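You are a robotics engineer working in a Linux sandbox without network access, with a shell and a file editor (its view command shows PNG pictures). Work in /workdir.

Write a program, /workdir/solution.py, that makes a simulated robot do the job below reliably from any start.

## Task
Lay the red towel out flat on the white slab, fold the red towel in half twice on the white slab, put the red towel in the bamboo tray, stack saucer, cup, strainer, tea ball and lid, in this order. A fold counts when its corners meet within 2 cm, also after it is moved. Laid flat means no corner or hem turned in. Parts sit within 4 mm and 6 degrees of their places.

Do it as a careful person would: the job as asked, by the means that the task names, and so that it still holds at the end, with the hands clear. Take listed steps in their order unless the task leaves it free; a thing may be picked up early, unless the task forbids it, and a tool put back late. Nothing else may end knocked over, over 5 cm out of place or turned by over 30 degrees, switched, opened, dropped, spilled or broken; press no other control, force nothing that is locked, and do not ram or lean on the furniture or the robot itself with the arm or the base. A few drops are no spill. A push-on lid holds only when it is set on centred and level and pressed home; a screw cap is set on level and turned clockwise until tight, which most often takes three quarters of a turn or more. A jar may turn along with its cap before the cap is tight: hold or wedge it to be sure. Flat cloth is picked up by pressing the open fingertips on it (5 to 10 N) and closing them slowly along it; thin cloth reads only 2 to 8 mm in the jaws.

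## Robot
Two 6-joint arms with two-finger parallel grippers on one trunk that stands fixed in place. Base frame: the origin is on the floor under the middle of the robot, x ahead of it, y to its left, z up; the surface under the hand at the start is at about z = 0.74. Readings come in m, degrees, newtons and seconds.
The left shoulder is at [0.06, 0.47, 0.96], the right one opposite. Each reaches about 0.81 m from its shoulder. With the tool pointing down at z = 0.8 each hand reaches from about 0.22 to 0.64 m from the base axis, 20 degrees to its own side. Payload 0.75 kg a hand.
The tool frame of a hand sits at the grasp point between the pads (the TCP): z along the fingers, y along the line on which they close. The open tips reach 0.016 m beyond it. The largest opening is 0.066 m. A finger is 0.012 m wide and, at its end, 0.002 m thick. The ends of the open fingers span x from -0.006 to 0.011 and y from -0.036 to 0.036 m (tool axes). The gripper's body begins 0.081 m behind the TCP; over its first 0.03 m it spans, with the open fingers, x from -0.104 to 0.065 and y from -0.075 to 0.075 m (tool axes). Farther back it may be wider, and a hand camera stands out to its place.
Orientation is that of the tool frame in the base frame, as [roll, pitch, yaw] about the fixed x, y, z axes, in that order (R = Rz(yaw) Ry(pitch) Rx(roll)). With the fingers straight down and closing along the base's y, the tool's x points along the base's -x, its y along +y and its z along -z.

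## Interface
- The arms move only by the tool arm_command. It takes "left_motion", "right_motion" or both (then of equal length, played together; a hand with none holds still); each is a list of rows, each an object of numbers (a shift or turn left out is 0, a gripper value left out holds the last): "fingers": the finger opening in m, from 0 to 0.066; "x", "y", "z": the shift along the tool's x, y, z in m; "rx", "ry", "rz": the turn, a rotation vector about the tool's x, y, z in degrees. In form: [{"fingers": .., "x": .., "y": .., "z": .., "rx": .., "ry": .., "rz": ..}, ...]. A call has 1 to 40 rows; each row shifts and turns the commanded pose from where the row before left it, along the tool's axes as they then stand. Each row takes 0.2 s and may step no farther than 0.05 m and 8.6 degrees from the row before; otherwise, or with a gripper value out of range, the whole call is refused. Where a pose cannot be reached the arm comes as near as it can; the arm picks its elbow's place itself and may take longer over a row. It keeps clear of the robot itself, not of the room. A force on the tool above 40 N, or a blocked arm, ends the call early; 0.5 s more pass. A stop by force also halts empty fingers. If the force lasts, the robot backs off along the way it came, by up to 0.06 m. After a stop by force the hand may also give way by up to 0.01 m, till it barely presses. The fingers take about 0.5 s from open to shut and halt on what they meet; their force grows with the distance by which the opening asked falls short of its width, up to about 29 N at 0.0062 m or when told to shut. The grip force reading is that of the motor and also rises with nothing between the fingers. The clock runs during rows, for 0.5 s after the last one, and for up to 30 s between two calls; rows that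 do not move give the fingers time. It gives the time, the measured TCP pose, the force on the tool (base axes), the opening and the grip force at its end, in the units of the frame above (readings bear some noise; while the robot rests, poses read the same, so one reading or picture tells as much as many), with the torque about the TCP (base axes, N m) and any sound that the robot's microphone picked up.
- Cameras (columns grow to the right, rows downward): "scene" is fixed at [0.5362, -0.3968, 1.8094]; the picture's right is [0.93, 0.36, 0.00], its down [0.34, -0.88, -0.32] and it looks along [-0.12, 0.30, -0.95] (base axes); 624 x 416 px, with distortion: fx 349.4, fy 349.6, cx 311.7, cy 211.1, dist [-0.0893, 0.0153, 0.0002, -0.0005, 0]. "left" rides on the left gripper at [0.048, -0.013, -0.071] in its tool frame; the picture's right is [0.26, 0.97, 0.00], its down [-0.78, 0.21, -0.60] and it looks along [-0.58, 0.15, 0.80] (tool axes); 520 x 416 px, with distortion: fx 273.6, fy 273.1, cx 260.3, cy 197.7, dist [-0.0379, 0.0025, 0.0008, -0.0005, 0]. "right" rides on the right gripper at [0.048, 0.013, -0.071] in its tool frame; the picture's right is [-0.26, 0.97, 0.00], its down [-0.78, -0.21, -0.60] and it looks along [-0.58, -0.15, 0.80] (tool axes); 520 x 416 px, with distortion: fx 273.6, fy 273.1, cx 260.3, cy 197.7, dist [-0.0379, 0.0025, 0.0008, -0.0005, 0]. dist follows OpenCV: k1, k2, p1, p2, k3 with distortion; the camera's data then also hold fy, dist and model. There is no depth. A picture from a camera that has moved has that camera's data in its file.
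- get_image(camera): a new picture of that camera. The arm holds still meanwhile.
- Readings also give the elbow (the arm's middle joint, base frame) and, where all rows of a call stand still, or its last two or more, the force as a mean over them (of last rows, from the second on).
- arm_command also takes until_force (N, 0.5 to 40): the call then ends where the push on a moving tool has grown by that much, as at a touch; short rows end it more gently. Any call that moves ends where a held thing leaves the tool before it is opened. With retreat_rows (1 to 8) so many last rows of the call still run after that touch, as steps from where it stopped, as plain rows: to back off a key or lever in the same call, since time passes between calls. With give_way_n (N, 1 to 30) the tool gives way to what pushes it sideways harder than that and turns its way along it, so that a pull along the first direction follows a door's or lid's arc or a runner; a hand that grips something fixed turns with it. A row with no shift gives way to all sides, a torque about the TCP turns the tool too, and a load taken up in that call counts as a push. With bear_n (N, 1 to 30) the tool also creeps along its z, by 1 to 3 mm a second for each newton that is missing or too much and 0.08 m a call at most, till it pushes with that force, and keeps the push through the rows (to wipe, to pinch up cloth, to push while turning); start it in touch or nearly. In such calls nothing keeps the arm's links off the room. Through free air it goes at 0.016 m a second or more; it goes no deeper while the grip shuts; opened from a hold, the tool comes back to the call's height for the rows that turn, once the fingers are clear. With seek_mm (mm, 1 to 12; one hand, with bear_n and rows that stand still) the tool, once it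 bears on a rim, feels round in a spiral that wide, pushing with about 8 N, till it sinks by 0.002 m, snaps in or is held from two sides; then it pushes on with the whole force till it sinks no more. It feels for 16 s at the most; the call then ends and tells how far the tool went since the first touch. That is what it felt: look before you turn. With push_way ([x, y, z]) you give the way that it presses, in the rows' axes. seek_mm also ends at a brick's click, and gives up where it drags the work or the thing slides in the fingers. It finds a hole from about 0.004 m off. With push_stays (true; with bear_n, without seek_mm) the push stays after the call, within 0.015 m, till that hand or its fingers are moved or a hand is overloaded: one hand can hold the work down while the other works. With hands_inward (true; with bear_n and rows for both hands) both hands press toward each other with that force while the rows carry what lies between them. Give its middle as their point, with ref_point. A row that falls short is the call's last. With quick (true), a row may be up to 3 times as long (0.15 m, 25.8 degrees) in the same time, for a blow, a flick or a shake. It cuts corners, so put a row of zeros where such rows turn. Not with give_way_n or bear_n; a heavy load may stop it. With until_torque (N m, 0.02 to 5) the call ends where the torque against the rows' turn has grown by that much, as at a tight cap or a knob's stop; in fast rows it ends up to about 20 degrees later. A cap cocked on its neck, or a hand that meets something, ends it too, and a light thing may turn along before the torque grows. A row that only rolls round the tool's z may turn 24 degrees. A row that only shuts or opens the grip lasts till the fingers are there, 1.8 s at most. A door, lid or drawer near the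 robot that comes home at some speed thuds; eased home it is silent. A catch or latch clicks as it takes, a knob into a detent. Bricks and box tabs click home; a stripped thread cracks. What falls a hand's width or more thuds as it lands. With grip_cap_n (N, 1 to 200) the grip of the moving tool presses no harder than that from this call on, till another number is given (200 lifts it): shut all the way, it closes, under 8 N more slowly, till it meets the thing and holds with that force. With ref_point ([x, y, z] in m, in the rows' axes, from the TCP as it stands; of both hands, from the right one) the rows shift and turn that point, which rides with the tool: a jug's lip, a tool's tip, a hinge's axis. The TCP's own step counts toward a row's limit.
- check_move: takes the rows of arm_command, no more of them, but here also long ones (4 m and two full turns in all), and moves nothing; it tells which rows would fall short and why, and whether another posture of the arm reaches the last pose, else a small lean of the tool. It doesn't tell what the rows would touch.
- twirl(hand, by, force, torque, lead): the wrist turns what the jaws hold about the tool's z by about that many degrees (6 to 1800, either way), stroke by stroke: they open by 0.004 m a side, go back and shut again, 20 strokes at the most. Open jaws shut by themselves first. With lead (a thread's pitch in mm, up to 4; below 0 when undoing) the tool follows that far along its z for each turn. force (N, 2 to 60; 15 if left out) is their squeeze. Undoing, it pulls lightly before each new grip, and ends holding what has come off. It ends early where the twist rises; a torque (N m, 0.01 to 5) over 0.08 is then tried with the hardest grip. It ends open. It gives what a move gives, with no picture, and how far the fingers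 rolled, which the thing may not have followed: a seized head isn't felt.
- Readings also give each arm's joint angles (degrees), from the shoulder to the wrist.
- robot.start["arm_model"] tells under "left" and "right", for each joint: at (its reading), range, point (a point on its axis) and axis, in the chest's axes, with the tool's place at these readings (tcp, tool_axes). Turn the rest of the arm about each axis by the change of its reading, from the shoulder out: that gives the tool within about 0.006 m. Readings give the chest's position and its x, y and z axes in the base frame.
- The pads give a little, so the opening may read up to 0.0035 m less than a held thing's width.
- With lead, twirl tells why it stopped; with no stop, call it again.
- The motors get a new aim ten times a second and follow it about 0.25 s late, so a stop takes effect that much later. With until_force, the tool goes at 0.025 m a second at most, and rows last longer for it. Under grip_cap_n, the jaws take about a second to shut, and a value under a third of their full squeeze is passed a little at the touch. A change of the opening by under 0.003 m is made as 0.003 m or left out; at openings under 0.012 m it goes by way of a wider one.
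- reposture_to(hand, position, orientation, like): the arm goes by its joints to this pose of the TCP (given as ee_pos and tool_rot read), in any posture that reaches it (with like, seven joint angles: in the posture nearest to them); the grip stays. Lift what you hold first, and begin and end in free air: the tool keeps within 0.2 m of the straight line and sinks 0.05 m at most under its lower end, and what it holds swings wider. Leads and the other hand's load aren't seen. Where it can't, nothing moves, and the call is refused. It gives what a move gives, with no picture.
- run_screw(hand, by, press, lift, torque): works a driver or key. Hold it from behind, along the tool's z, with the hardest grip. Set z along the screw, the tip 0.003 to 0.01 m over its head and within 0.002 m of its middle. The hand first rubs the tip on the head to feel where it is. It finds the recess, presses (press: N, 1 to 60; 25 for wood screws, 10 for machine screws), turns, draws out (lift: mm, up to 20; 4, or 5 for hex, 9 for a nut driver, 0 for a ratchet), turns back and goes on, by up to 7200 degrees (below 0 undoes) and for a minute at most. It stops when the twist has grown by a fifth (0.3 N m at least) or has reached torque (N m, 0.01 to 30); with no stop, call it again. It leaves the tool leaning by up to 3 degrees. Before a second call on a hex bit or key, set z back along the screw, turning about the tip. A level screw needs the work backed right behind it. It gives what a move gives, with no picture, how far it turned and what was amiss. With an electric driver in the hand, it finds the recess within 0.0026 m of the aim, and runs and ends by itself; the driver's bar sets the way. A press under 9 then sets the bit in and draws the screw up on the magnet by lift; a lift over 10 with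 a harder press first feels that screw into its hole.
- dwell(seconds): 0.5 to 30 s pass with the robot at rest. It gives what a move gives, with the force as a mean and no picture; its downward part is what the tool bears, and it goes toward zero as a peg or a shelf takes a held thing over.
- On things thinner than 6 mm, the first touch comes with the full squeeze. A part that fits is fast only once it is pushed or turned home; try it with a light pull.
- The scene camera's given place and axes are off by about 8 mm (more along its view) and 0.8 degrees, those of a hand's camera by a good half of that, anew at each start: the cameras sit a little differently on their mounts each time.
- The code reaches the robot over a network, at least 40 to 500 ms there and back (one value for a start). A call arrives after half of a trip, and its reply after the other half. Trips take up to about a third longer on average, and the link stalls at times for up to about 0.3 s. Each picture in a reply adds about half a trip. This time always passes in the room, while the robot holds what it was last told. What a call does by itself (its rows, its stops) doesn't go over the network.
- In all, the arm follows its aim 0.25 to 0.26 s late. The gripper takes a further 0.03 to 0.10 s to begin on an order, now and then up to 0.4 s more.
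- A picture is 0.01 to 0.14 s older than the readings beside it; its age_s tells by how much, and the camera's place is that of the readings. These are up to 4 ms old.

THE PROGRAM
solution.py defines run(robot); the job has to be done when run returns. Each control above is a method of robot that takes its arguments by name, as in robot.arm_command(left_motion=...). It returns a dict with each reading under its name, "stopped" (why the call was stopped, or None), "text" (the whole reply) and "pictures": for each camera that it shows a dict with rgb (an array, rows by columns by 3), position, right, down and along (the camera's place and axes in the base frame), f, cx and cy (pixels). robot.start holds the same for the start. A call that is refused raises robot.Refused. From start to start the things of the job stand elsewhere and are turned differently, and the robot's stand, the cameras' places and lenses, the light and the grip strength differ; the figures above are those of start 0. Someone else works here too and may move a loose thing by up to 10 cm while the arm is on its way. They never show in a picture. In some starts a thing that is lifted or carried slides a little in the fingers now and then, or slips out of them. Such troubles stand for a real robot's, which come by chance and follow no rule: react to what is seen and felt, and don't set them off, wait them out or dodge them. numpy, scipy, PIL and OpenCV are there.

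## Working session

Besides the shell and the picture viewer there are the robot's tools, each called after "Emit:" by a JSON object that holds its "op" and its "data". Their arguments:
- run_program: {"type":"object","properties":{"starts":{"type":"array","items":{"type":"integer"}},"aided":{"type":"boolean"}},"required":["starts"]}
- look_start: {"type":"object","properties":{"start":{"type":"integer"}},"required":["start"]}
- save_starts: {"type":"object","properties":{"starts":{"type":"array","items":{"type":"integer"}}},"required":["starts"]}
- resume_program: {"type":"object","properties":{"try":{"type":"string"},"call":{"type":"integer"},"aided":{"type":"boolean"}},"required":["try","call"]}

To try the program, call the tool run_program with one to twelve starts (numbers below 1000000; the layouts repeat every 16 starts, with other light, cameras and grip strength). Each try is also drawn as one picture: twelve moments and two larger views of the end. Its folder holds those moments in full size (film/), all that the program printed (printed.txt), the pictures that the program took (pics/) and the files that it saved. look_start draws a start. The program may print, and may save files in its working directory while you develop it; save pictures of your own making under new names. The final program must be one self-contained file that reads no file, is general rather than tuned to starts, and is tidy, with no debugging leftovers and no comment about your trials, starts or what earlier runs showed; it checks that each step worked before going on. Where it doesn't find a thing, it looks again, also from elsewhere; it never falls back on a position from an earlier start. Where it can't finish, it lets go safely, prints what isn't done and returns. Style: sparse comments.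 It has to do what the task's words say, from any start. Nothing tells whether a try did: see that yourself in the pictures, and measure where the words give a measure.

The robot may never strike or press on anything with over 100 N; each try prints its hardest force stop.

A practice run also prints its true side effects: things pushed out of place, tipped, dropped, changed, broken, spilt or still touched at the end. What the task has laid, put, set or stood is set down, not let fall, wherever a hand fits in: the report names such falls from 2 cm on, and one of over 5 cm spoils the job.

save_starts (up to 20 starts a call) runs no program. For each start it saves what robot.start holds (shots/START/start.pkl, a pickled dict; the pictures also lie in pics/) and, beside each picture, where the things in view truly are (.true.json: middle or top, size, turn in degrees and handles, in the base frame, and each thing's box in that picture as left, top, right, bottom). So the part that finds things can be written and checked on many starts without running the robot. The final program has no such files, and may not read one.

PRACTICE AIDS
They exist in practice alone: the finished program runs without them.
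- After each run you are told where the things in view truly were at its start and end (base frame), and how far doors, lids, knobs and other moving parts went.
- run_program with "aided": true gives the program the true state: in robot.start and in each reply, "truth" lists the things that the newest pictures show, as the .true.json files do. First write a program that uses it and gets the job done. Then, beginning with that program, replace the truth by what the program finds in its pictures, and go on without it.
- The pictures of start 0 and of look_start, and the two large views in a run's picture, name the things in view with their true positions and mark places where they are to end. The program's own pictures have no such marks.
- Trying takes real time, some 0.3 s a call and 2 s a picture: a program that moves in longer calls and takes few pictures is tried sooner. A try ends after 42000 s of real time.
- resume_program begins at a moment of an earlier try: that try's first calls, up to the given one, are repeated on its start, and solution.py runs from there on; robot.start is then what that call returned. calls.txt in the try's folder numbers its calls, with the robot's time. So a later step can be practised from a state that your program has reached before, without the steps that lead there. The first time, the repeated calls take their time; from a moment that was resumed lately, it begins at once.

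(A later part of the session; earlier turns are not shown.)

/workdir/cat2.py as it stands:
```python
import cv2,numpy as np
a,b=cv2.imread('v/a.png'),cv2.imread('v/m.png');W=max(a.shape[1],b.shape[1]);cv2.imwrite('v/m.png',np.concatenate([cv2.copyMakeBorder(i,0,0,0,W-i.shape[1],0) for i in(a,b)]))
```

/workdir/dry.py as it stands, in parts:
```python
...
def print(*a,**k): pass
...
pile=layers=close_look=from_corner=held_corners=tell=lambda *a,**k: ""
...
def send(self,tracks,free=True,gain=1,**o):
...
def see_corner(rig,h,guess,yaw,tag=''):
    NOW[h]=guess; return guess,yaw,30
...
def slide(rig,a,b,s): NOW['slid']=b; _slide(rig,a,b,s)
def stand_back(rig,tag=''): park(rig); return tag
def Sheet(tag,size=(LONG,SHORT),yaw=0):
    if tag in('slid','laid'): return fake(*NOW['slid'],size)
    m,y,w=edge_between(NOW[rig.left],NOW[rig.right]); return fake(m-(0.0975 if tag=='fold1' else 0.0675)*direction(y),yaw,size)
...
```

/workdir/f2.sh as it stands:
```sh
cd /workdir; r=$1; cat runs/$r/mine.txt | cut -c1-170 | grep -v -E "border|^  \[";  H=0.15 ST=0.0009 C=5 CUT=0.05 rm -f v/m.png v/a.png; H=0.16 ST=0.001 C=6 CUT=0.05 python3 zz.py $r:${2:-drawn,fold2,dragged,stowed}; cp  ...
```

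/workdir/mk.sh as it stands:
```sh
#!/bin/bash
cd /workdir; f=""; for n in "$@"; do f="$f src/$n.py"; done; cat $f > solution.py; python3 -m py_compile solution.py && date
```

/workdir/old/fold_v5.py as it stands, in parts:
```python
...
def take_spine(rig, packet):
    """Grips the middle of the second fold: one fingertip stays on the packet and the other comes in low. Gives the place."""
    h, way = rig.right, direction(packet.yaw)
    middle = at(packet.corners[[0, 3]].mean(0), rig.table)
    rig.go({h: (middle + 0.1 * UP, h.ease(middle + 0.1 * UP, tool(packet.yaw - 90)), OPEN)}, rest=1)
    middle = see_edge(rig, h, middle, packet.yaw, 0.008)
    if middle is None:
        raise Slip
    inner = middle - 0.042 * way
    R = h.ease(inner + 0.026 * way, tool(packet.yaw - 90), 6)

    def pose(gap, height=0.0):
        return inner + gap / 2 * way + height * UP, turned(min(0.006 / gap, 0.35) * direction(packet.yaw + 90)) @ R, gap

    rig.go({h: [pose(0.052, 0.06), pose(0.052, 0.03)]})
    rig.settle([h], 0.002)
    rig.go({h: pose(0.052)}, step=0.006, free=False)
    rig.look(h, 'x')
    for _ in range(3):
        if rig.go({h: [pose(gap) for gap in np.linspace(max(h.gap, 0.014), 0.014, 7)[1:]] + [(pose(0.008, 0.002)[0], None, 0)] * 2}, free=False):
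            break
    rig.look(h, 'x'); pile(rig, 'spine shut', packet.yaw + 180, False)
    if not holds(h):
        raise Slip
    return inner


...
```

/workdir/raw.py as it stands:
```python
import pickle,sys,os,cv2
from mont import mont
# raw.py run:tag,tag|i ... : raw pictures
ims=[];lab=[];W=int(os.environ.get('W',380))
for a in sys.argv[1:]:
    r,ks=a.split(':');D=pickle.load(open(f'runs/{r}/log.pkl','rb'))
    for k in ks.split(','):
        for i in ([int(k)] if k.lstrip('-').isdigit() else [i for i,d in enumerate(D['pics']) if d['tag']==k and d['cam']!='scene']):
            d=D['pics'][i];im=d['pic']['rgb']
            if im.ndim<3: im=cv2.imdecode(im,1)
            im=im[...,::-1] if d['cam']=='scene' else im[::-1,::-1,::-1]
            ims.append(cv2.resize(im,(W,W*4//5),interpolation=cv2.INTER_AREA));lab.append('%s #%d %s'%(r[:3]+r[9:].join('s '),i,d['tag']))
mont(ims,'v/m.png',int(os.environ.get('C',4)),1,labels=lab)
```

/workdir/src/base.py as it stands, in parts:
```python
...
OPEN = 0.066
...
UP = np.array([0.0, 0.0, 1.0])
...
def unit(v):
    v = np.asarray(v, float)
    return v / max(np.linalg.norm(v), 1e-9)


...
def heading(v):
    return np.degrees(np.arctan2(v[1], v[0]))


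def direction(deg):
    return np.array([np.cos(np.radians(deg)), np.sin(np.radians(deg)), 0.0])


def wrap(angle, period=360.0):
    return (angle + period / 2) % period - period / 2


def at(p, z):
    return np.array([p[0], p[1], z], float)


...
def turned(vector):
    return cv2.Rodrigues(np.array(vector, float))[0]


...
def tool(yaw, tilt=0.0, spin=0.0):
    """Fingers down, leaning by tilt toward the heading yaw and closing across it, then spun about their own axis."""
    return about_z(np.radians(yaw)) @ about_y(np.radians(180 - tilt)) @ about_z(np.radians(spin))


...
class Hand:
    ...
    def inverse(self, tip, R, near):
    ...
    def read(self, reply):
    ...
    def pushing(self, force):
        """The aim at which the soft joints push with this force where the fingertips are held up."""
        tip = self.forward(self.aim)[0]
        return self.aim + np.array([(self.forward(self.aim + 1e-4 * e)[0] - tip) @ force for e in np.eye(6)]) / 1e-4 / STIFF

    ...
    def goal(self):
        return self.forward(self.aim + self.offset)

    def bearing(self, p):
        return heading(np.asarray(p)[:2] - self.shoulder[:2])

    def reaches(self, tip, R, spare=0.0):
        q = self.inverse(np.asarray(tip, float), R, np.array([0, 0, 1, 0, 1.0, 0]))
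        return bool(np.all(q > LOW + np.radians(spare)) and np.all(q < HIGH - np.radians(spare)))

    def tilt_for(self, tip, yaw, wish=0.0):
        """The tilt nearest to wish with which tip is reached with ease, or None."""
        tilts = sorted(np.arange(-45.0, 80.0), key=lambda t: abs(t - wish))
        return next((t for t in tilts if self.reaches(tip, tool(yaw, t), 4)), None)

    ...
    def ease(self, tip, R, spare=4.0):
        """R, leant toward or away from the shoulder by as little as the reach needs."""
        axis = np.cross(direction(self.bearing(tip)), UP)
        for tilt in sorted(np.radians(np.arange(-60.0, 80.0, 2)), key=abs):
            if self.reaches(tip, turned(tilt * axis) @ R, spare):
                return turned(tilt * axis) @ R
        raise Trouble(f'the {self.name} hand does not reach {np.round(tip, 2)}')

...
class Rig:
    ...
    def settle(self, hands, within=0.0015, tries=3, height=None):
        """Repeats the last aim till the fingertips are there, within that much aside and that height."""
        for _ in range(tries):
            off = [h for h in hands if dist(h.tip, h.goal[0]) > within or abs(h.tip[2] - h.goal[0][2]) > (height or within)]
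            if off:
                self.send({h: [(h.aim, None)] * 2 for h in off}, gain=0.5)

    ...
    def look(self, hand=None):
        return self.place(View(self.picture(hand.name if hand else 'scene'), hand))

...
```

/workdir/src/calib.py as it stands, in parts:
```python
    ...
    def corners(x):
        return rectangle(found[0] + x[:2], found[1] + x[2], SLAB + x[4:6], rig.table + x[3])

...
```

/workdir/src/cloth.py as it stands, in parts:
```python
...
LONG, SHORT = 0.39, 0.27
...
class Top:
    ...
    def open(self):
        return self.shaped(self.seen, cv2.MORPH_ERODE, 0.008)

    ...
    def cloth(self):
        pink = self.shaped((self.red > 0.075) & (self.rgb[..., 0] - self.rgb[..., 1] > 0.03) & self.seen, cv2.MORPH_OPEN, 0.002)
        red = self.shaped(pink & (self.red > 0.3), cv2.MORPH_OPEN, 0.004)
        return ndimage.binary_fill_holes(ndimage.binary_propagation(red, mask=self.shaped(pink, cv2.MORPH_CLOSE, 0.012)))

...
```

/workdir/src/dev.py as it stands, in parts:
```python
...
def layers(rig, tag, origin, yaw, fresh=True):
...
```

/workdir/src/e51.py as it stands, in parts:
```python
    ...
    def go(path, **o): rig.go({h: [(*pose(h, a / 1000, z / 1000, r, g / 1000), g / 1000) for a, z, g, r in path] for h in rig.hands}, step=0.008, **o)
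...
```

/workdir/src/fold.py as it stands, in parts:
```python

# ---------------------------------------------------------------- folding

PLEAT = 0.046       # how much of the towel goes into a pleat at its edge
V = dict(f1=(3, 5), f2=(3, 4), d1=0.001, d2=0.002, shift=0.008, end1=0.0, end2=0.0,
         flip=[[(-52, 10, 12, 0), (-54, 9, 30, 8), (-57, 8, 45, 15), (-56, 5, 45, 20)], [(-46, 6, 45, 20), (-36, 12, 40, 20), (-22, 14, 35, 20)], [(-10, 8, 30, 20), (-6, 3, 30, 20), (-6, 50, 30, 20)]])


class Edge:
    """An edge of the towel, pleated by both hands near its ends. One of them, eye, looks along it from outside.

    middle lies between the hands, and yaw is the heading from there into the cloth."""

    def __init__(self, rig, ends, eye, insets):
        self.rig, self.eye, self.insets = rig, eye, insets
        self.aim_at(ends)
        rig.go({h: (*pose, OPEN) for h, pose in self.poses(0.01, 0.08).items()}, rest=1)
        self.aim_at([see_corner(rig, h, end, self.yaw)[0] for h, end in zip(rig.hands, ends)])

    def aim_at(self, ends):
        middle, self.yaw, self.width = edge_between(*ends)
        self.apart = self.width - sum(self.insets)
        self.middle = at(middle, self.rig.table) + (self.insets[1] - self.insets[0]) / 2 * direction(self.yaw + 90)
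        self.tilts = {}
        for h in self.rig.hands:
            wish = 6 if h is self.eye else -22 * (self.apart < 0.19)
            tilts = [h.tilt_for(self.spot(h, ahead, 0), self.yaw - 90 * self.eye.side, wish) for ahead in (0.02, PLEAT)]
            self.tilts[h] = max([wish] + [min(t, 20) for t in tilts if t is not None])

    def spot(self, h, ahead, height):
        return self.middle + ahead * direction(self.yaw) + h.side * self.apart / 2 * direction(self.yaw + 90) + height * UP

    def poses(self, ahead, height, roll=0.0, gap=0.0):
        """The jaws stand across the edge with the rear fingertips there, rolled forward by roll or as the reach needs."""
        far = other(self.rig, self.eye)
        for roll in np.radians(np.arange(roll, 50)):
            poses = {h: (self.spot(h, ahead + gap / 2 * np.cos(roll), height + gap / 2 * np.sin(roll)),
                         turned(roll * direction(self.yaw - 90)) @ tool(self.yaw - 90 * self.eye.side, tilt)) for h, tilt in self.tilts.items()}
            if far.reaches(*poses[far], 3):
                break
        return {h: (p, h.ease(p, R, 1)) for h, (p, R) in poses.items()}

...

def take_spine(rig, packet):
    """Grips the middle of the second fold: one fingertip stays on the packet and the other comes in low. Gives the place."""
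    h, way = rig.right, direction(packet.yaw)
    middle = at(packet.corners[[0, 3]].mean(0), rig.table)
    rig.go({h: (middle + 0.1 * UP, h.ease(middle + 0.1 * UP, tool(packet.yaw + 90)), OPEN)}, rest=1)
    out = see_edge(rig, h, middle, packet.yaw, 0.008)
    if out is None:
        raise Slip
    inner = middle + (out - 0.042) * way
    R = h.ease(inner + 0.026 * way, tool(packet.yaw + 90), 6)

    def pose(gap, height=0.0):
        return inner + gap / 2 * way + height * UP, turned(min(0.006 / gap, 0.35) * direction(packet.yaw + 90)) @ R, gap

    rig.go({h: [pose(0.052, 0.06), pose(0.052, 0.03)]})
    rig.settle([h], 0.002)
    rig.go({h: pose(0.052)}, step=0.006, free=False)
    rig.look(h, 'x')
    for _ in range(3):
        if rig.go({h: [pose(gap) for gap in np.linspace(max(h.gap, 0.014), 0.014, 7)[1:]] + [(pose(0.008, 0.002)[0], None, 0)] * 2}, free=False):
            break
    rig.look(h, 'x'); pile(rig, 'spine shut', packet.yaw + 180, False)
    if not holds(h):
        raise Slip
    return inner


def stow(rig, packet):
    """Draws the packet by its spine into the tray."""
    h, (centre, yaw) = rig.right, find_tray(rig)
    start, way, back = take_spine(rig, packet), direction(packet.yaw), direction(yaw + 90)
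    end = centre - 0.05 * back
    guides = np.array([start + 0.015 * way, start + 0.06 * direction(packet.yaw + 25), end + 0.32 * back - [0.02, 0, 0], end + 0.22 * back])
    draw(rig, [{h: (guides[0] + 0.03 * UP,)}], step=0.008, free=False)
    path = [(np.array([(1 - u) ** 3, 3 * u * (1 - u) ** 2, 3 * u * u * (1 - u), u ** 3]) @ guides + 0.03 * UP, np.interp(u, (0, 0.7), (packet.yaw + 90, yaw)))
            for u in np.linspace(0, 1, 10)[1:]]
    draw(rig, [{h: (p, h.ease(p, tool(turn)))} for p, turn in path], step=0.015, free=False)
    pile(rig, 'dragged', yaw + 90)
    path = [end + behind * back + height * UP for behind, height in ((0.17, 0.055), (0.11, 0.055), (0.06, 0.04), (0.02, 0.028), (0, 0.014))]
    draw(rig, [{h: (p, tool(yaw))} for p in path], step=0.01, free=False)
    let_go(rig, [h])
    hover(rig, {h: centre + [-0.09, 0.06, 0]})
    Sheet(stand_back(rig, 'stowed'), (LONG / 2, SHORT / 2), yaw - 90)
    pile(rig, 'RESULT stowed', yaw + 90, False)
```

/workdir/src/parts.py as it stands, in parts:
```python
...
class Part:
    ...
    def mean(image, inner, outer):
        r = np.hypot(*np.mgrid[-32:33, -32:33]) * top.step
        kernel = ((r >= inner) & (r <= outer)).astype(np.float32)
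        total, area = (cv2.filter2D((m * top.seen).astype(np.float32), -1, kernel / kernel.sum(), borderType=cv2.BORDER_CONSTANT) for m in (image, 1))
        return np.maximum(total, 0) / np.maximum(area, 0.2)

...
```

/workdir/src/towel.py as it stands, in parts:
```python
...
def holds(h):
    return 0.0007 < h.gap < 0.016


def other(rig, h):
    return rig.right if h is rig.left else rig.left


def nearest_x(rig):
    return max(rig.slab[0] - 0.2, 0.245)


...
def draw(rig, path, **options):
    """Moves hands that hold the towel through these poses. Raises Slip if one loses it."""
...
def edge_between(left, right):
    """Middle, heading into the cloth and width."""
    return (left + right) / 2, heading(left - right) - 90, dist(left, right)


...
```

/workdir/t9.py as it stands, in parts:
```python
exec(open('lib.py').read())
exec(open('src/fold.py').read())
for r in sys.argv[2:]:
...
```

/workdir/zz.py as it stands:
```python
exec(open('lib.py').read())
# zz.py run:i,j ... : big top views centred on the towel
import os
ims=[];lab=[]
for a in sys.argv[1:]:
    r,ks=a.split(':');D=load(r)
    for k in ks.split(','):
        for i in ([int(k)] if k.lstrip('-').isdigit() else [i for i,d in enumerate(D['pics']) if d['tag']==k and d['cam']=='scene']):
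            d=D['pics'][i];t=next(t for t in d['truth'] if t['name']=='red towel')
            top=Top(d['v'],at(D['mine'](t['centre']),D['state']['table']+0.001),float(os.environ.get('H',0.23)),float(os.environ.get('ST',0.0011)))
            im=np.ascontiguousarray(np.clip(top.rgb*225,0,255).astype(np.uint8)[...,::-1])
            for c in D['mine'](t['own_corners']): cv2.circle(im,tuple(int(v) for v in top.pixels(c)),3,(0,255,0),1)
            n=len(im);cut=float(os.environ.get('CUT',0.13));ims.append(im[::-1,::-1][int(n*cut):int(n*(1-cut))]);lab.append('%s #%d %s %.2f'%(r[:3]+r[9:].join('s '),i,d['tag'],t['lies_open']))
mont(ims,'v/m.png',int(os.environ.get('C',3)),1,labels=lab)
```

```bash
cd /workdir && W=280 bash f2.sh 104_start0 fold1 x
```

```text
VARIANT dict(lifts=((0,0.035,0.066),(0,0.004,0.001)),force=3,apart=0.15)
[7, 18]
opened t=244 pairs 41 32 cross 255 269 all 273 [[-41, 129, 21], [-6, 128, 1], [-4, -141, 3], [-16, -124, 28]] hands [-60, 75, 3] [-63, -77, 9] 0.0279 0.0273
[5, 17]
opened t=245 pairs 39 20 cross 255 268 all 268 [[-39, 124, 20], [-4, 127, 1], [-5, -141, 3], [-10, -129, 18]] hands [-52, 75, 3] [-58, -77, 11] 0.043 0.0428
[8, 18]
opened t=247 pairs 22 4 cross 261 267 all 267 [[2, 124, 20], [-9, 127, 1], [-4, -140, 2], [-5, -137, 4]] hands [-43, 75, 6] [-46, -77, 14] 0.0658 0.0657
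RESULT t=254 pairs 22 2 cross 268 269 all 270 [[12, 125, 8], [-9, 127, 1], [-5, -141, 3], [-5, -142, 4]]
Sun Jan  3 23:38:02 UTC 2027
```

View /workdir/v/m.png

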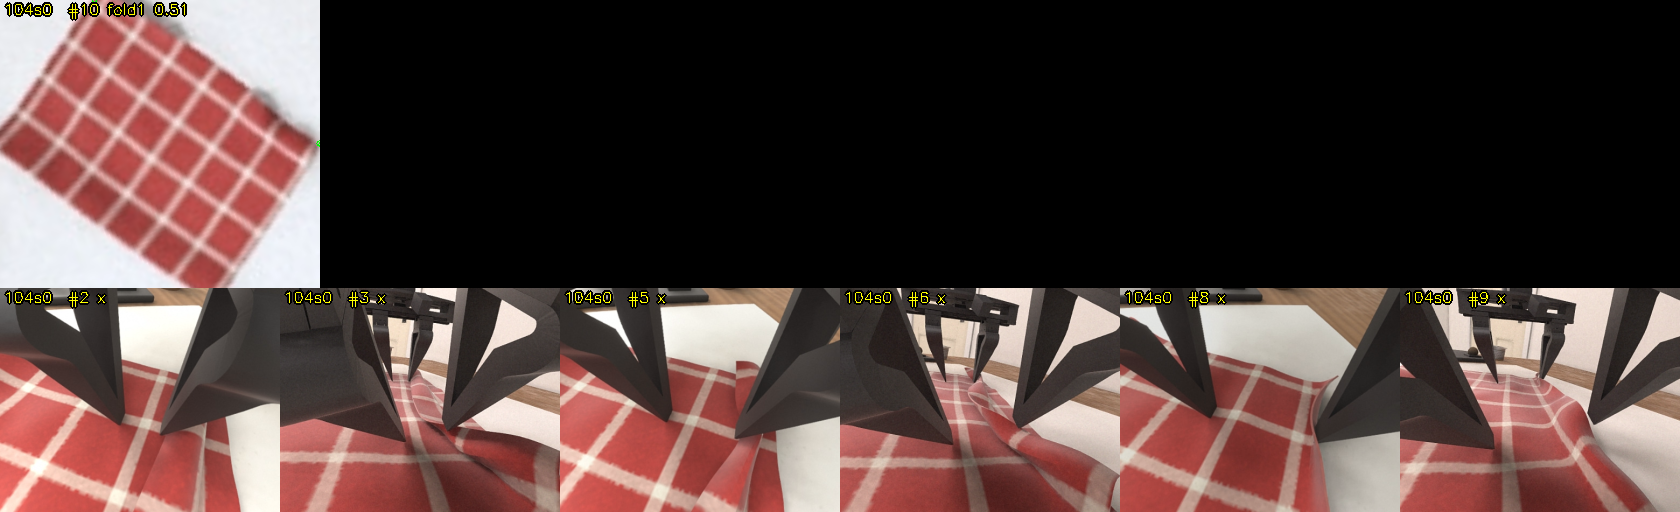

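```bash
cd /workdir && echo "dict(lifts=((0,0.066),(0,0.018)),force=3,apart=0.15)" > variant.txt
```

```text
(no output)
```

Emit:
{"op": "resume_program", "data": {"try": "100_start0", "call": 135, "aided": true}}

```text
start 0: the program ran to its end; ended at 254 s after 24 calls; force stops 0; side effects: towel tray was pushed out of place; picture: runs/105_start0/film.png
truly, at the start (base frame, m): red towel middle [0.526, 0.111, 0.76], its own corners [[0.582, 0.207, 0.742], [0.473, 0.121, 0.741], [0.503, -0.007, 0.741], [0.597, 0.148, 0.744]], 25% lying open; white slab top [0.448, -0.02, 0.74], turned -90.0 degrees; towel tray top [0.464, -0.36, 0.746], turned -104.0 degrees; green saucer middle [0.318, 0.258, 0.757], turned -25.0 degrees; green tea cup middle [0.421, 0.372, 0.783], turned -90.0 degrees; tea strainer middle [0.634, 0.316, 0.761], turned 72.0 degrees; pressed tea ball middle [0.535, 0.277, 0.762], turned -91.0 degrees; green cup lid middle [0.309, 0.372, 0.766], turned 86.0 degrees; tea board middle [0.423, 0.325, 0.747], turned -90.0 degrees
truly, at the end (base frame, m): red towel middle [0.411, 0.003, 0.743], its own corners [[0.525, 0.091, 0.751], [0.559, 0.066, 0.741], [0.414, -0.161, 0.743], [0.366, -0.13, 0.759]], 49% lying open; white slab top [0.448, -0.02, 0.74], turned -90.0 degrees; towel tray top [0.425, -0.448, 0.746], turned -90.0 degrees; green saucer middle [0.318, 0.258, 0.757], turned -25.0 degrees; green tea cup middle [0.421, 0.372, 0.783], turned -90.0 degrees; tea strainer middle [0.634, 0.316, 0.761], turned 72.0 degrees; pressed tea ball middle [0.535, 0.277, 0.762], turned -91.0 degrees; green cup lid middle [0.309, 0.372, 0.766], turned 86.0 degrees; bamboo tray middle [0.425, -0.448, 0.751], turned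 -90.0 degrees; tea board middle [0.423, 0.325, 0.747], turned -90.0 degrees
RESULT t=253 pairs 43 59 cross 272 269 all 276 [[-51, 129, 11], [-9, 127, 1], [-4, -142, 3], [-61, -143, 19]]
```

```bash
cd /workdir && W=280 bash f2.sh 105_start0 fold1 x
```

```text
VARIANT dict(lifts=((0,0.066),(0,0.018)),force=3,apart=0.15)
[16, 18]
opened t=243 pairs 43 32 cross 259 268 all 276 [[-50, 131, 12], [-8, 128, 1], [-3, -140, 3], [-16, -125, 28]] hands [-61, 76, 5] [-63, -77, 9] 0.0276 0.0273
[16, 18]
opened t=245 pairs 43 21 cross 262 267 all 274 [[-49, 131, 12], [-7, 127, 1], [-4, -140, 3], [-11, -128, 19]] hands [-54, 75, 7] [-58, -78, 11] 0.043 0.0423
[16, 19]
opened t=247 pairs 43 59 cross 271 268 all 274 [[-50, 130, 12], [-9, 127, 1], [-5, -140, 3], [-62, -141, 19]] hands [-44, 75, 10] [-46, -77, 15] 0.066 0.0658
RESULT t=253 pairs 43 59 cross 272 269 all 276 [[-51, 129, 11], [-9, 127, 1], [-4, -142, 3], [-61, -143, 19]]
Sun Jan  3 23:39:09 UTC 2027
```

View /workdir/v/m.png

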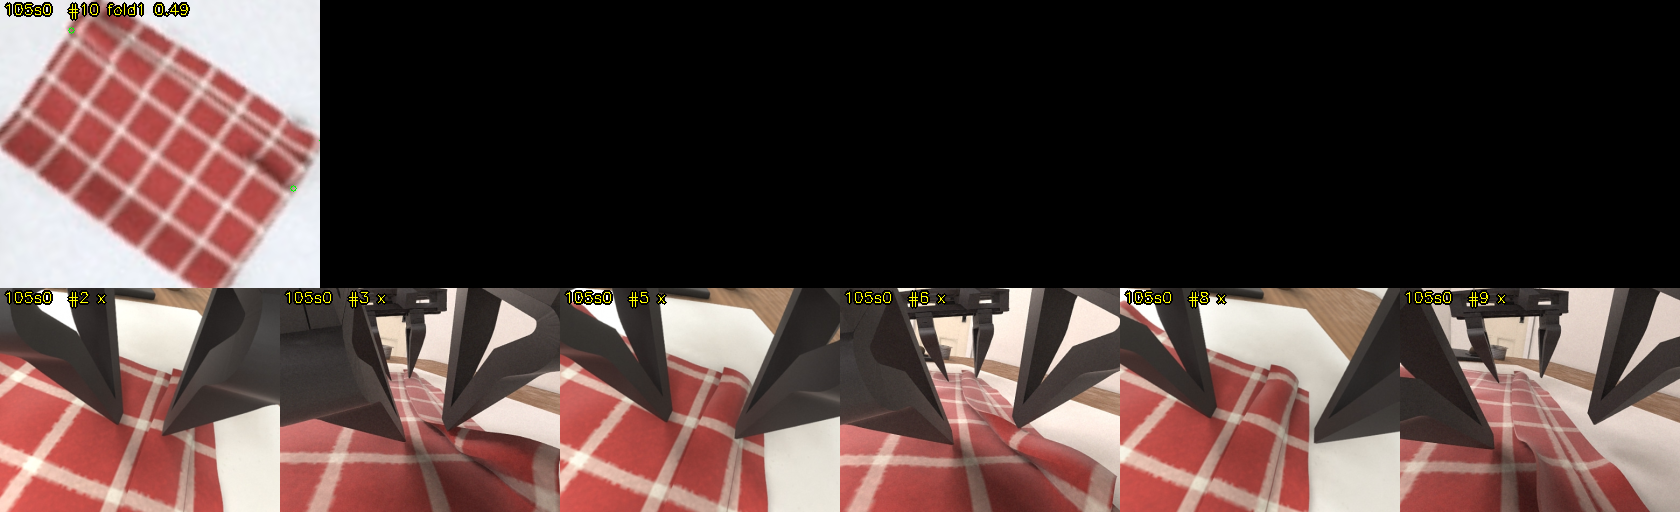

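```bash
cd /workdir; for r in 021 022 023 024 027 028 029 030 031 032 033 034 035 038 039; do for d in runs/${r}_start*; do echo "== $d"; cat $d/printed.txt | grep -E "towel|pair|fold" | cut -c1-150 | head -5; done; done
```

```text
== runs/021_start9
  towel begin [[454, -190, 744], [453, 202, 750], [450, 204, 742], [452, -187, 742]] 0.51 0.751
  towel pinched [[448, -155, 745], [434, 166, 752], [431, 180, 743], [447, -154, 743]] 0.41 0.812
  towel hang [[428, 8, 806], [397, 32, 800], [382, 18, 774], [403, -1, 797]] 0.08 1.009
  towel hang2 [[566, 194, 813], [525, 214, 804], [516, 209, 777], [546, 188, 803]] 0.08 0.997
  towel laid [[526, 58, 740], [380, 85, 740], [464, 94, 749], [502, 67, 741]] 0.24 0.782
== runs/022_start9
== runs/023_start9
  towel begin [[454, -190, 744], [453, 202, 750], [450, 204, 742], [452, -187, 742]] 0.51 0.751
  towel pinched [[462, -148, 744], [465, 158, 751], [458, 174, 744], [457, -152, 745]] 0.42 0.792
  towel hang [[465, -19, 782], [457, 5, 786], [439, -3, 763], [439, -23, 761]] 0.06 0.963
  towel hang2 [[535, -118, 784], [549, -109, 788], [548, -88, 768], [529, -90, 766]] 0.07 0.967
  towel laid [[493, -105, 741], [502, -83, 756], [512, -62, 750], [517, -71, 740]] 0.25 0.783
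== runs/024_start9
== runs/027_start9
== runs/028_start9
  towel begin [[553, -186, 740], [551, 201, 747], [287, 207, 740], [284, -179, 740]] 0.96 0.75
  towel hang [[705, -19, 785], [382, 200, 804], [353, 167, 808], [679, -46, 776]] 0.21 0.918
  towel laid [[675, -64, 740], [357, 164, 747], [336, 135, 740], [629, -118, 740]] 0.49 0.768
  towel fold [[675, -64, 741], [361, 167, 747], [340, 139, 740], [629, -118, 740]] 0.5 0.757
== runs/029_start9
  towel begin [[553, -186, 740], [551, 201, 747], [287, 207, 740], [284, -179, 740]] 0.96 0.75
  towel comb [[452, -187, 741], [456, 200, 748], [436, 205, 744], [437, -184, 742]] 0.43 0.817
  towel hang [[693, -47, 783], [397, 208, 788], [386, 199, 784], [682, -54, 773]] 0.2 0.913
  towel laid [[683, -74, 740], [375, 168, 750], [369, 167, 741], [659, -98, 740]] 0.5 0.765
  towel fold [[683, -72, 740], [376, 168, 749], [370, 168, 741], [659, -97, 740]] 0.51 0.759
== runs/030_start9
  towel begin [[683, -72, 740], [376, 168, 749], [370, 168, 741], [659, -97, 740]] 0.51 0.759
  towel hang [[242, 79, 803], [241, 95, 1150], [239, 92, 1155], [242, 65, 798]] 0.05 1.171
  towel mid [[328, 85, 743], [505, 94, 925], [503, 91, 930], [310, 56, 744]] 0.29 0.944
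  towel over [[328, 85, 743], [346, 96, 799], [345, 94, 805], [310, 56, 744]] 0.25 0.824
== runs/031_start9
{'name': 'towel tray', 'top': [0.428, -0.31, 0.746], 'size': [0.186, 0.246], 'yaw': -86.0}
{'name': 'towel tray', 'top': [0.411, -0.31, 0.753], 'size': [0.186, 0.246], 'yaw': -87.0}
== runs/032_start9
  towel begin [[553, -186, 740], [551, 201, 747], [287, 207, 740], [284, -179, 740]] 0.96 0.75
  towel hang [[734, -16, 809], [382, 153, 783], [375, 150, 788], [698, -71, 780]] 0.2 0.916
  towel laid [[658, -163, 740], [324, 44, 749], [314, 41, 741], [611, -154, 740]] 0.49 0.768
  towel fold [[660, -157, 740], [328, 46, 749], [317, 43, 741], [612, -154, 740]] 0.51 0.757
== runs/033_start9
  towel begin [[553, -186, 740], [551, 201, 747], [287, 207, 740], [284, -179, 740]] 0.96 0.75
  towel mid [[380, -157, 861], [350, 194, 864], [306, 202, 740], [299, -186, 740]] 0.44 0.865
  towel laid [[302, -142, 770], [286, 200, 771], [307, 201, 740], [300, -188, 740]] 0.45 0.772
  towel fold [[268, -191, 777], [307, 185, 752], [308, 194, 740], [316, -196, 740]] 0.45 0.778
== runs/034_start9
  towel begin [[553, -186, 740], [551, 201, 747], [287, 207, 740], [284, -179, 740]] 0.96 0.75
  towel hang [[574, -224, 780], [589, 167, 797], [568, 178, 816], [572, -213, 781]] 0.12 0.93
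  towel laid [[532, -229, 743], [524, 164, 751], [505, 174, 743], [531, -219, 741]] 0.51 0.769
  towel slid [[678, -75, 742], [307, 51, 751], [290, 36, 743], [668, -73, 740]] 0.51 0.761
  towel fold [[678, -75, 742], [310, 54, 749], [293, 39, 741], [668, -73, 740]] 0.52 0.758
== runs/035_start9
  towel begin [[554, -230, 740], [559, 160, 747], [299, 168, 740], [280, -216, 740]] 0.98 0.751
== runs/038_start9
== runs/039_start9
  towel hang [[304, 133, 799], [288, 131, 1161], [262, 38, 1060], [297, 51, 778]] 0.12 1.172
  towel over [[359, 113, 740], [372, 130, 829], [425, 49, 777], [351, 66, 740]] 0.23 0.841
  towel down [[360, 111, 740], [362, 110, 755], [416, 47, 766], [352, 59, 740]] 0.23 0.785
  fold2 spread 91 [[-13, 29, 1], [-16, 30, 7], [48, -36, 30], [-20, -23, 1]] at [0.371 0.082] 0.24 0.791
```

```bash
cd /workdir && python3 - <<'E'
s=open('src/fold.py').read(); v5=open('old/fold_v5.py').read()
head='''

# ---------------------------------------------------------------- folding

PLEAT = 0.046       # how much of the towel goes into a pleat at its edge
V = dict(f1=(3, 5), f2=(2.5, 4), d1=0.001, d2=0.002, shift=-0.009, end1=0.0, end2=0.0, roll=10, pin=0.064, sum=44)


class Edge:
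    """An edge of the towel, pleated by both hands near its ends.

    middle lies between the hands, and yaw is the heading from there into the cloth. The hands' cameras look along
    the edge: both to the left, or else, facing, toward each other."""

    def __init__(self, rig, ends, insets, facing):
        self.rig, self.insets, self.facing = rig, insets, facing
        self.turns = {rig.left: -90 if facing else 90, rig.right: 90}
        self.aim_at(ends)
        rig.go({h: (*pose, OPEN) for h, pose in self.poses(0.01, 0.08).items()}, rest=1)
        self.aim_at([see_corner(rig, h, end, self.yaw)[0] for h, end in zip(rig.hands, ends)])

    def aim_at(self, ends):
        middle, self.yaw, self.width = edge_between(*ends)
        self.apart = self.width - sum(self.insets)
        self.middle = at(middle, self.rig.table) + (self.insets[1] - self.insets[0]) / 2 * direction(self.yaw + 90)
        self.tilts, wish = {}, V['sum'] // 2 if self.facing else 6
        for h in self.rig.hands:
            tilts = [h.tilt_for(self.spot(h, ahead, 0), self.yaw + self.turns[h], wish) for ahead in (0.02, PLEAT)]
            self.tilts[h] = min(max((t for t in tilts if t is not None), key=lambda t: abs(t - wish), default=wish), 22)
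        if self.facing:
            self.tilts[self.rig.right] = V['sum'] - self.tilts[self.rig.left]

    def spot(self, h, ahead, height):
        return self.middle + ahead * direction(self.yaw) + h.side * self.apart / 2 * direction(self.yaw + 90) + height * UP

    def poses(self, ahead, height, roll=0.0, gap=0.0):
        """The jaws stand across the edge with the rear fingertips there, rolled forward by roll or as the reach needs."""
        for roll in np.radians(np.arange(roll, 50 if height > 0.02 else roll + 1)):
            poses = {h: (self.spot(h, ahead + gap / 2 * np.cos(roll), height + gap / 2 * np.sin(roll)),
                         turned(roll * direction(self.yaw - 90)) @ tool(self.yaw + self.turns[h], tilt)) for h, tilt in self.tilts.items()}
            if all(h.reaches(p, R, 3) or abs(wrap(h.bearing(p) - self.yaw)) > 60 for h, (p, R) in poses.items()):
                break
        return {h: (p, h.ease(p, R, 1)) for h, (p, R) in poses.items()}

    def press(self, gaps, poses, forces):
        """Takes the jaws through these gaps and their poses while the fingertips push with these forces."""
        for _ in range(4):
            tracks = {h: [] for h in self.rig.hands}
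            for gap in gaps:
                for (h, pose), force in zip(poses(gap).items(), forces):
                    h.aim = h.inverse(*pose, h.aim + h.offset) - h.offset
                    tracks[h].append((h.pushing(force), gap))
            if self.rig.send(tracks, free=False):
                break
            gaps = gaps[min(np.abs(gaps - h.gap).argmin() for h in tracks):]

    def take(self, thickness, forces):
        """The inner fingertips hold the cloth down while the outer ones push its edge in along the table."""
        rig = self.rig

        def poses(gap, height=0.0):
            return self.poses(PLEAT + 0.007 - gap / 2, height, np.degrees(thickness / gap))

        rig.go({h: [(*poses(0.06, height)[h], 0.06) for height in (0.05, 0.018)] for h in rig.hands})
        rig.settle(rig.hands, 0.002)
        rig.go(poses(0.06, 0.001), step=0.005, free=False)
        self.press(np.linspace(0.06, 0.014, 8), poses, np.outer(forces, 0.5 * direction(self.yaw) - UP))
        for h in rig.hands: print('   pleat', h.name, self.tilts[h], h.gap, ((h.tip - poses(0.014)[h][0]) @ np.array([direction(self.yaw), direction(self.yaw + 90), UP]).T * 1000).round(1), h.force); rig.look(h, 'x')
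        for _ in range(3):
            if rig.go({h: [(*pose, 0)] * 2 for h, pose in poses(0.01).items()}, free=False):
                break
        layers(rig, 'taken', self.middle, self.yaw)
        self.apart -= 0.003
        return all(holds(h) for h in rig.hands)

    def lead(self, path, step):
        """Along a path of (way ahead of middle, height)."""
        draw(self.rig, [self.poses(*point) for point in path], step=step, rest=1)

    def swing(self, middle, yaw, height, step):
        """Takes the hands to this middle and heading."""
        start, first, path = at((self.rig.left.goal[0] + self.rig.right.goal[0]) / 2, middle[2]), self.yaw, []
        for share in np.linspace(0, 1, 9)[1:]:
            self.middle, self.yaw = start + share * (middle - start), first + min(1.3 * share, 1) * (yaw - first)
            path.append(self.poses(0, height))
        draw(self.rig, path, step=step, rest=2, free=False)

    def bring_over(self, legs, shift):
        """Moves the edge over to the opposite one, shifted to the left by that much, looking after each leg where that lies.

        True if its corners showed."""
        ends, seen = {h: self.middle + h.side * self.width / 2 * direction(self.yaw + 90) for h in self.rig.hands}, set()
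        for leg in legs:
            self.lead(leg, 0.012)
            sights = {h: see_corner(self.rig, h, end, self.yaw - 90 * h.side, 'over') for h, end in ends.items()}
            moves = {h: point - ends[h] for h, (point, _, clear) in sights.items() if clear > 20}
            ends = {h: end + moves.get(h, sum(moves.values())) for h, end in ends.items()}
            seen |= set(moves)
            _, self.yaw, width = edge_between(*ends.values())
            self.middle = at(ends[self.rig.left], self.rig.table) + (shift - self.insets[0] - self.apart / 2) * direction(self.yaw + 90)
            layers(self.rig, 'over %.0f %.0f' % (self.yaw, width * 1000), self.middle, self.yaw, False)
        return len(seen) == 2 and abs(width - self.width) < 0.02

    def move_jaws(self, path):
        """Along a path of the rear fingertips' way ahead and height, the roll and the gap."""
        self.rig.go({h: [(*self.poses(*point)[h], point[3]) for point in path] for h in self.rig.hands}, step=0.008)

    def lay(self, extra):
        self.middle = self.middle + extra * direction(self.yaw)
        self.lead([(-PLEAT - 0.003, 0.02), (-PLEAT, 0.012)], 0.008)
        layers(self.rig, 'down', self.middle, self.yaw)
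        self.move_jaws([(-0.052, 0.012, 0, 0.012), (-0.053, 0.013, 4, 0.03), (-0.056, 0.015, 9, 0.045), (-0.062, 0.035, 9, 0.045)])
        layers(self.rig, 'opened', self.middle, self.yaw); [self.rig.look(h, 'x') for h in self.rig.hands]

    def stroke(self, roll):
        """Turns the hem out again: the rear fingertips hold the cloth down while the front ones open under it."""
        rig, pin = self.rig, -V['pin']
        self.tilts = {rig.left: -20, rig.right: 10}
        self.move_jaws([(pin - 0.012, 0.04, roll, 0.004)])
        self.apart = 0.15
        self.move_jaws([(pin - 0.012, 0.035, roll, 0.004), (pin - 0.012, 0.014, roll, 0.004)])
        rig.settle(rig.hands, 0.002)
        rig.go(self.poses(pin, 0.004, roll, 0.004), step=0.005, free=False)
        for gaps in np.split(np.linspace(0.004, OPEN, 10), 2):
            self.press(gaps, lambda gap: self.poses(pin, 0.004, roll, gap), [-3.5 * UP] * 2)
            layers(rig, 'stroked', self.middle, self.yaw); [rig.look(h, 'x') for h in rig.hands]
        self.move_jaws([(pin, 0.06, roll, OPEN)])
        [rig.look(h, 'x') for h in rig.hands]

    def pat(self):
        self.move_jaws([(-0.03, 0.035, 0, 0.024)])
        self.rig.go(self.poses(-0.03, 0.005, 0, 0.024), step=0.008, free=False)
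        self.move_jaws([(-0.03, 0.06, 0, 0.024)])
        layers(self.rig, 'patted', self.middle, self.yaw); [self.rig.look(h, 'x') for h in self.rig.hands]


def draw_aside(rig, sheet):
    """Draws the flat towel to where both hands reach its left edge. Gives that edge's ends."""
    shift = np.minimum([0.28, 0.08, 0] - at(sheet.corners[1], 0), 0)
    if np.linalg.norm(shift) > 0.008:
        centre = sheet.corners.mean(0)
        slide(rig, (centre, sheet.yaw), (centre + shift, sheet.yaw), {rig.right: 0.15 * unit(shift - [0, 0.03, 0])[:2]})
        sheet = Sheet(stand_back(rig, 'slid'))
    return sheet.corners[:2]


def first_fold(rig, sheet):
    """Lifts the towel by a short edge, lays its other half down at a slant, and turns the held half over onto that."""
    edge = Edge(rig, draw_aside(rig, sheet), (0.022, 0.022), False)
    if abs(edge.width - SHORT) > 0.03 or not edge.take(V['d1'], V['f1']):
        raise Slip
    edge.lead([(0.048, 0.025), (0.062, 0.09), (0.075, 0.2), (0.075, 0.375)], 0.02)
    for _ in range(3):
        edge.swing(at([0.52, np.clip(rig.border - 0.15, -0.04, 0.0)], rig.table), 25.0, 0.375, 0.02)
        layers(rig, 'hang', edge.middle, edge.yaw)
        edge.lead([(0, 0.35), (-0.025, 0.315), (-0.07, 0.275), (-0.12, 0.235), (-0.16, 0.18)], 0.016)
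        layers(rig, 'land', edge.middle, edge.yaw)
        if edge.bring_over([[(-0.16, 0.135), (-0.11, 0.09)], [(-0.075, 0.06)], [(-0.054, 0.03)]], V['shift']):
            break
        edge.lead([(-0.1, 0.2), (-0.06, 0.375)], 0.025)
    else:
        raise Slip
    edge.lay(V['end1'])
    edge.stroke(V['roll'])
    sheet = Sheet(stand_back(rig, 'fold1'), (SHORT, LONG / 2), edge.yaw)
    layers(rig, 'RESULT fold1', edge.middle, edge.yaw, False)
    if abs(sheet.share - 1.03) > 0.1 or np.abs(sheet.lack).max() > 0.025:
        raise Slip
    return sheet


def second_fold(rig, sheet):
    """Draws the towel near by its left side and turns that over onto the other."""
    edge = Edge(rig, sheet.corners[:2], (0.028, 0.018), True)
    if abs(edge.width - LONG / 2) > 0.025 or not edge.take(V['d2'], V['f2']):
        raise Slip
    edge.lead([(0.048, 0.025, 4)], 0.012)
    tail, yaw = at([max(0.465, nearest_x(rig) + 0.19), np.clip(rig.border - 0.21, -0.06, 0.0)], rig.table), -30.0
    edge.swing(tail - 0.218 * direction(yaw), yaw, 0.036, 0.012)
    edge.middle = tail + 0.015 * direction(yaw - 90)
    if not edge.bring_over([[(-0.195, 0.062), (-0.15, 0.085)], [(-0.1, 0.078)], [(-0.066, 0.052)], [(-0.052, 0.028)]], 0):
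        raise Slip
    edge.lay(V['end2'])
    edge.pat()
    sheet = Sheet(stand_back(rig, 'fold2'), (LONG / 2, SHORT / 2), edge.yaw + 180)
    pile(rig, 'RESULT fold2', edge.yaw, False)
    if abs(sheet.share - 1) > 0.2 or np.abs(sheet.lack).max() > 0.035:
        raise Slip
    return sheet


'''
tail=s[s.index('def take_spine'):s.index('def stow')].replace('packet.yaw + 90)), OPEN','packet.yaw - 90)), OPEN').replace('tool(packet.yaw + 90), 6','tool(packet.yaw - 90), 6')+v5[v5.index('def stow'):]
open('src/fold.py','w').write(head+tail)
E
echo "dict()" > variant.txt; ./mk.sh base cam calib cloth dev towel flat tray fold e46; python3 dry.py | grep -v -E "lay_out|park"
```

```text
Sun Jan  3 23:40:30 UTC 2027
== 0.448 -0.02 0.24
Traceback (most recent call last):
  File "/workdir/dry.py", line 49, in <module>
    stow(rig,second_fold(rig,first_fold(rig,s)))
                             ~~~~~~~~~~^^^^^^^
  File "<string>", line 1316, in first_fold
  File "<string>", line 1238, in lead
  File "<string>", line 1203, in poses
  File "<string>", line 180, in ease
Trouble: the left hand does not reach [0.33 0.03 0.92]

  first_fold:1312                            apart 16 joint 1.6 stand 40 low 61 tilt 44
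  first_fold:1314/swing:1246                 apart 23 joint -18.8 stand 283 low 380 tilt 50
== 0.448 0.03 0.145
Traceback (most recent call last):
  File "/workdir/dry.py", line 49, in <module>
    stow(rig,second_fold(rig,first_fold(rig,s)))
                             ~~~~~~~~~~^^^^^^^
  File "<string>", line 1316, in first_fold
  File "<string>", line 1238, in lead
  File "<string>", line 1203, in poses
  File "<string>", line 180, in ease
Trouble: the left hand does not reach [0.33 0.03 0.92]

  first_fold:1312                            apart 16 joint 1.6 stand 40 low 61 tilt 44
  first_fold:1314/swing:1246                 apart 23 joint -18.8 stand 283 low 380 tilt 50
== 0.448 0.08 0.2
Traceback (most recent call last):
  File "/workdir/dry.py", line 49, in <module>
    stow(rig,second_fold(rig,first_fold(rig,s)))
                             ~~~~~~~~~~^^^^^^^
  File "<string>", line 1316, in first_fold
  File "<string>", line 1238, in lead
  File "<string>", line 1203, in poses
  File "<string>", line 180, in ease
Trouble: the left hand does not reach [0.33 0.03 0.92]

  first_fold:1312                            apart 16 joint 1.6 stand 40 low 61 tilt 44
  first_fold:1314/swing:1246                 apart 23 joint -18.8 stand 283 low 380 tilt 50
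== 0.498 -0.07 0.23
Traceback (most recent call last):
  File "/workdir/dry.py", line 49, in <module>
    stow(rig,second_fold(rig,first_fold(rig,s)))
                             ~~~~~~~~~~^^^^^^^
  File "<string>", line 1316, in first_fold
  File "<string>", line 1238, in lead
  File "<string>", line 1203, in poses
  File "<string>", line 180, in ease
Trouble: the left hand does not reach [0.33 0.03 0.92]

  first_fold:1312                            apart 16 joint 3.4 stand 45 low 61 tilt 45
  first_fold:1314/swing:1246                 apart 23 joint -17.2 stand 280 low 380 tilt 50
== 0.498 0.03 0.24
Traceback (most recent call last):
  File "/workdir/dry.py", line 49, in <module>
    stow(rig,second_fold(rig,first_fold(rig,s)))
                             ~~~~~~~~~~^^^^^^^
  File "<string>", line 1316, in first_fold
  File "<string>", line 1238, in lead
  File "<string>", line 1203, in poses
  File "<string>", line 180, in ease
Trouble: the left hand does not reach [0.33 0.03 0.92]

  first_fold:1312                            apart 16 joint 3.4 stand 45 low 61 tilt 45
  first_fold:1314/swing:1246                 apart 23 joint -17.2 stand 280 low 380 tilt 50
```

```bash
cd /workdir && sed -i 's/rig.table), 25.0, 0.375, 0.02)/rig.table), 10.0, 0.375, 0.02)/; s/edge.swing(at(\[0.52, np.clip(rig.border - 0.15, -0.04, 0.0)\]/edge.swing(at([0.505, np.clip(rig.border - 0.165, -0.05, 0.0)]/; s/np.minimum(\[0.28, 0.08, 0\]/np.minimum([0.28, 0.11, 0]/' src/fold.py; ./mk.sh base cam calib cloth dev towel flat tray fold e46; python3 dry.py | grep -v -E "lay_out|park"
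```

```text
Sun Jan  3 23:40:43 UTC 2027
== 0.448 -0.02 0.24
  take:1227/press:1213                       apart 14 joint -0.1 stand 24 low 16 tilt 32
  first_fold:1312                            apart 40 joint 3.4 stand 39 low 72 tilt 43
  first_fold:1314/swing:1246                 apart 52 joint 3.0 stand 285 low 384 tilt 47
  first_fold:1316                            apart 54 joint 3.7 stand 163 low 239 tilt 45
  lay:1272/move_jaws:1266                    apart -1 joint 1.9 stand 95 low 56 tilt 28
  second_fold:1339/swing:1246                apart 10 joint 1.6 stand -17 low 60 tilt 33
  second_fold:1341/bring_over:1254           apart 5 joint 1.5 stand -13 low 69 tilt 31
  second_fold:1343/lay:1270                  apart -1 joint 1.6 stand 96 low 56 tilt 27
  pat:1291/move_jaws:1266                    apart 7 joint 1.1 stand 104 low 73 tilt 29
  second_fold:1344/pat:1292                  apart 5 joint 1.7 stand 122 low 46 tilt 29
  pat:1293/move_jaws:1266                    apart 7 joint 1.7 stand 122 low 53 tilt 31
== 0.448 0.03 0.145
  take:1227/press:1213                       apart 14 joint -0.1 stand 24 low 16 tilt 32
  first_fold:1312                            apart 40 joint 3.4 stand 39 low 72 tilt 43
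  first_fold:1314/swing:1246                 apart 52 joint 3.0 stand 285 low 384 tilt 47
  first_fold:1316                            apart 54 joint 3.7 stand 163 low 239 tilt 45
  lay:1272/move_jaws:1266                    apart -6 joint 1.3 stand 98 low 56 tilt 26
  second_fold:1339/swing:1246                apart 5 joint 2.4 stand -15 low 62 tilt 33
  second_fold:1341/bring_over:1254           apart -0 joint 1.8 stand -8 low 72 tilt 29
  second_fold:1343/lay:1270                  apart -0 joint 1.3 stand 98 low 56 tilt 25
  pat:1291/move_jaws:1266                    apart 2 joint 0.8 stand 106 low 76 tilt 27
  second_fold:1344/pat:1292                  apart 4 joint 1.5 stand 122 low 49 tilt 27
  pat:1293/move_jaws:1266                    apart 5 joint 2.3 stand 124 low 56 tilt 29
== 0.448 0.08 0.2
  take:1227/press:1213                       apart 14 joint -0.1 stand 24 low 16 tilt 32
  first_fold:1312                            apart 40 joint 3.4 stand 39 low 72 tilt 43
  first_fold:1314/swing:1246                 apart 52 joint 3.0 stand 285 low 384 tilt 47
  first_fold:1316                            apart 54 joint 3.7 stand 163 low 239 tilt 45
  lay:1272/move_jaws:1266                    apart -1 joint 1.9 stand 95 low 56 tilt 28
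  second_fold:1339/swing:1246                apart 10 joint 1.6 stand -17 low 60 tilt 33
  second_fold:1341/bring_over:1254           apart 5 joint 1.5 stand -13 low 69 tilt 31
  second_fold:1343/lay:1270                  apart -1 joint 1.6 stand 96 low 56 tilt 27
  pat:1291/move_jaws:1266                    apart 7 joint 1.1 stand 104 low 73 tilt 29
  second_fold:1344/pat:1292                  apart 5 joint 1.7 stand 122 low 46 tilt 29
  pat:1293/move_jaws:1266                    apart 7 joint 1.7 stand 122 low 53 tilt 31
== 0.498 -0.07 0.23
  take:1227/press:1213                       apart 14 joint 2.6 stand 23 low 15 tilt 33
  first_fold:1312                            apart 40 joint 3.9 stand 26 low 62 tilt 43
  first_fold:1314/swing:1246                 apart 71 joint 1.6 stand 277 low 375 tilt 52
  first_fold:1316                            apart 74 joint 3.1 stand 163 low 231 tilt 51
  lay:1272/move_jaws:1266                    apart -10 joint 2.0 stand 122 low 54 tilt 26
  second_fold:1335/take:1230                 apart 24 joint 8.7 stand 22 low 27 tilt 36
  second_fold:1337                           apart 21 joint 10.1 stand 23 low 36 tilt 35
  second_fold:1339/swing:1246                apart -0 joint 1.1 stand 8 low 61 tilt 34
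  second_fold:1341/bring_over:1254           apart 0 joint 0.9 stand 12 low 70 tilt 30
  second_fold:1343/lay:1270                  apart 1 joint 2.0 stand 119 low 54 tilt 26
  pat:1291/move_jaws:1266                    apart -4 joint 3.1 stand 127 low 80 tilt 26
  second_fold:1344/pat:1292                  apart 0 joint 0.9 stand 139 low 45 tilt 28
  pat:1293/move_jaws:1266                    apart 1 joint 1.1 stand 142 low 52 tilt 28
== 0.498 0.03 0.24
  take:1227/press:1213                       apart 14 joint -0.2 stand 24 low 16 tilt 32
  first_fold:1312                            apart 35 joint 4.5 stand 44 low 70 tilt 43
  first_fold:1314/swing:1246                 apart 46 joint 2.5 stand 278 low 379 tilt 50
  first_fold:1316                            apart 48 joint 2.9 stand 163 low 237 tilt 47
  lay:1272/move_jaws:1266                    apart -0 joint 1.9 stand 118 low 53 tilt 28
  second_fold:1339/swing:1246                apart 16 joint 1.3 stand 6 low 62 tilt 33
  second_fold:1341/bring_over:1254           apart 10 joint 1.8 stand 9 low 66 tilt 31
  second_fold:1343/lay:1270                  apart 5 joint 2.9 stand 117 low 53 tilt 28
  pat:1291/move_jaws:1266                    apart 9 joint 1.2 stand 126 low 70 tilt 31
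  second_fold:1344/pat:1292                  apart 12 joint 1.2 stand 142 low 43 tilt 31
```

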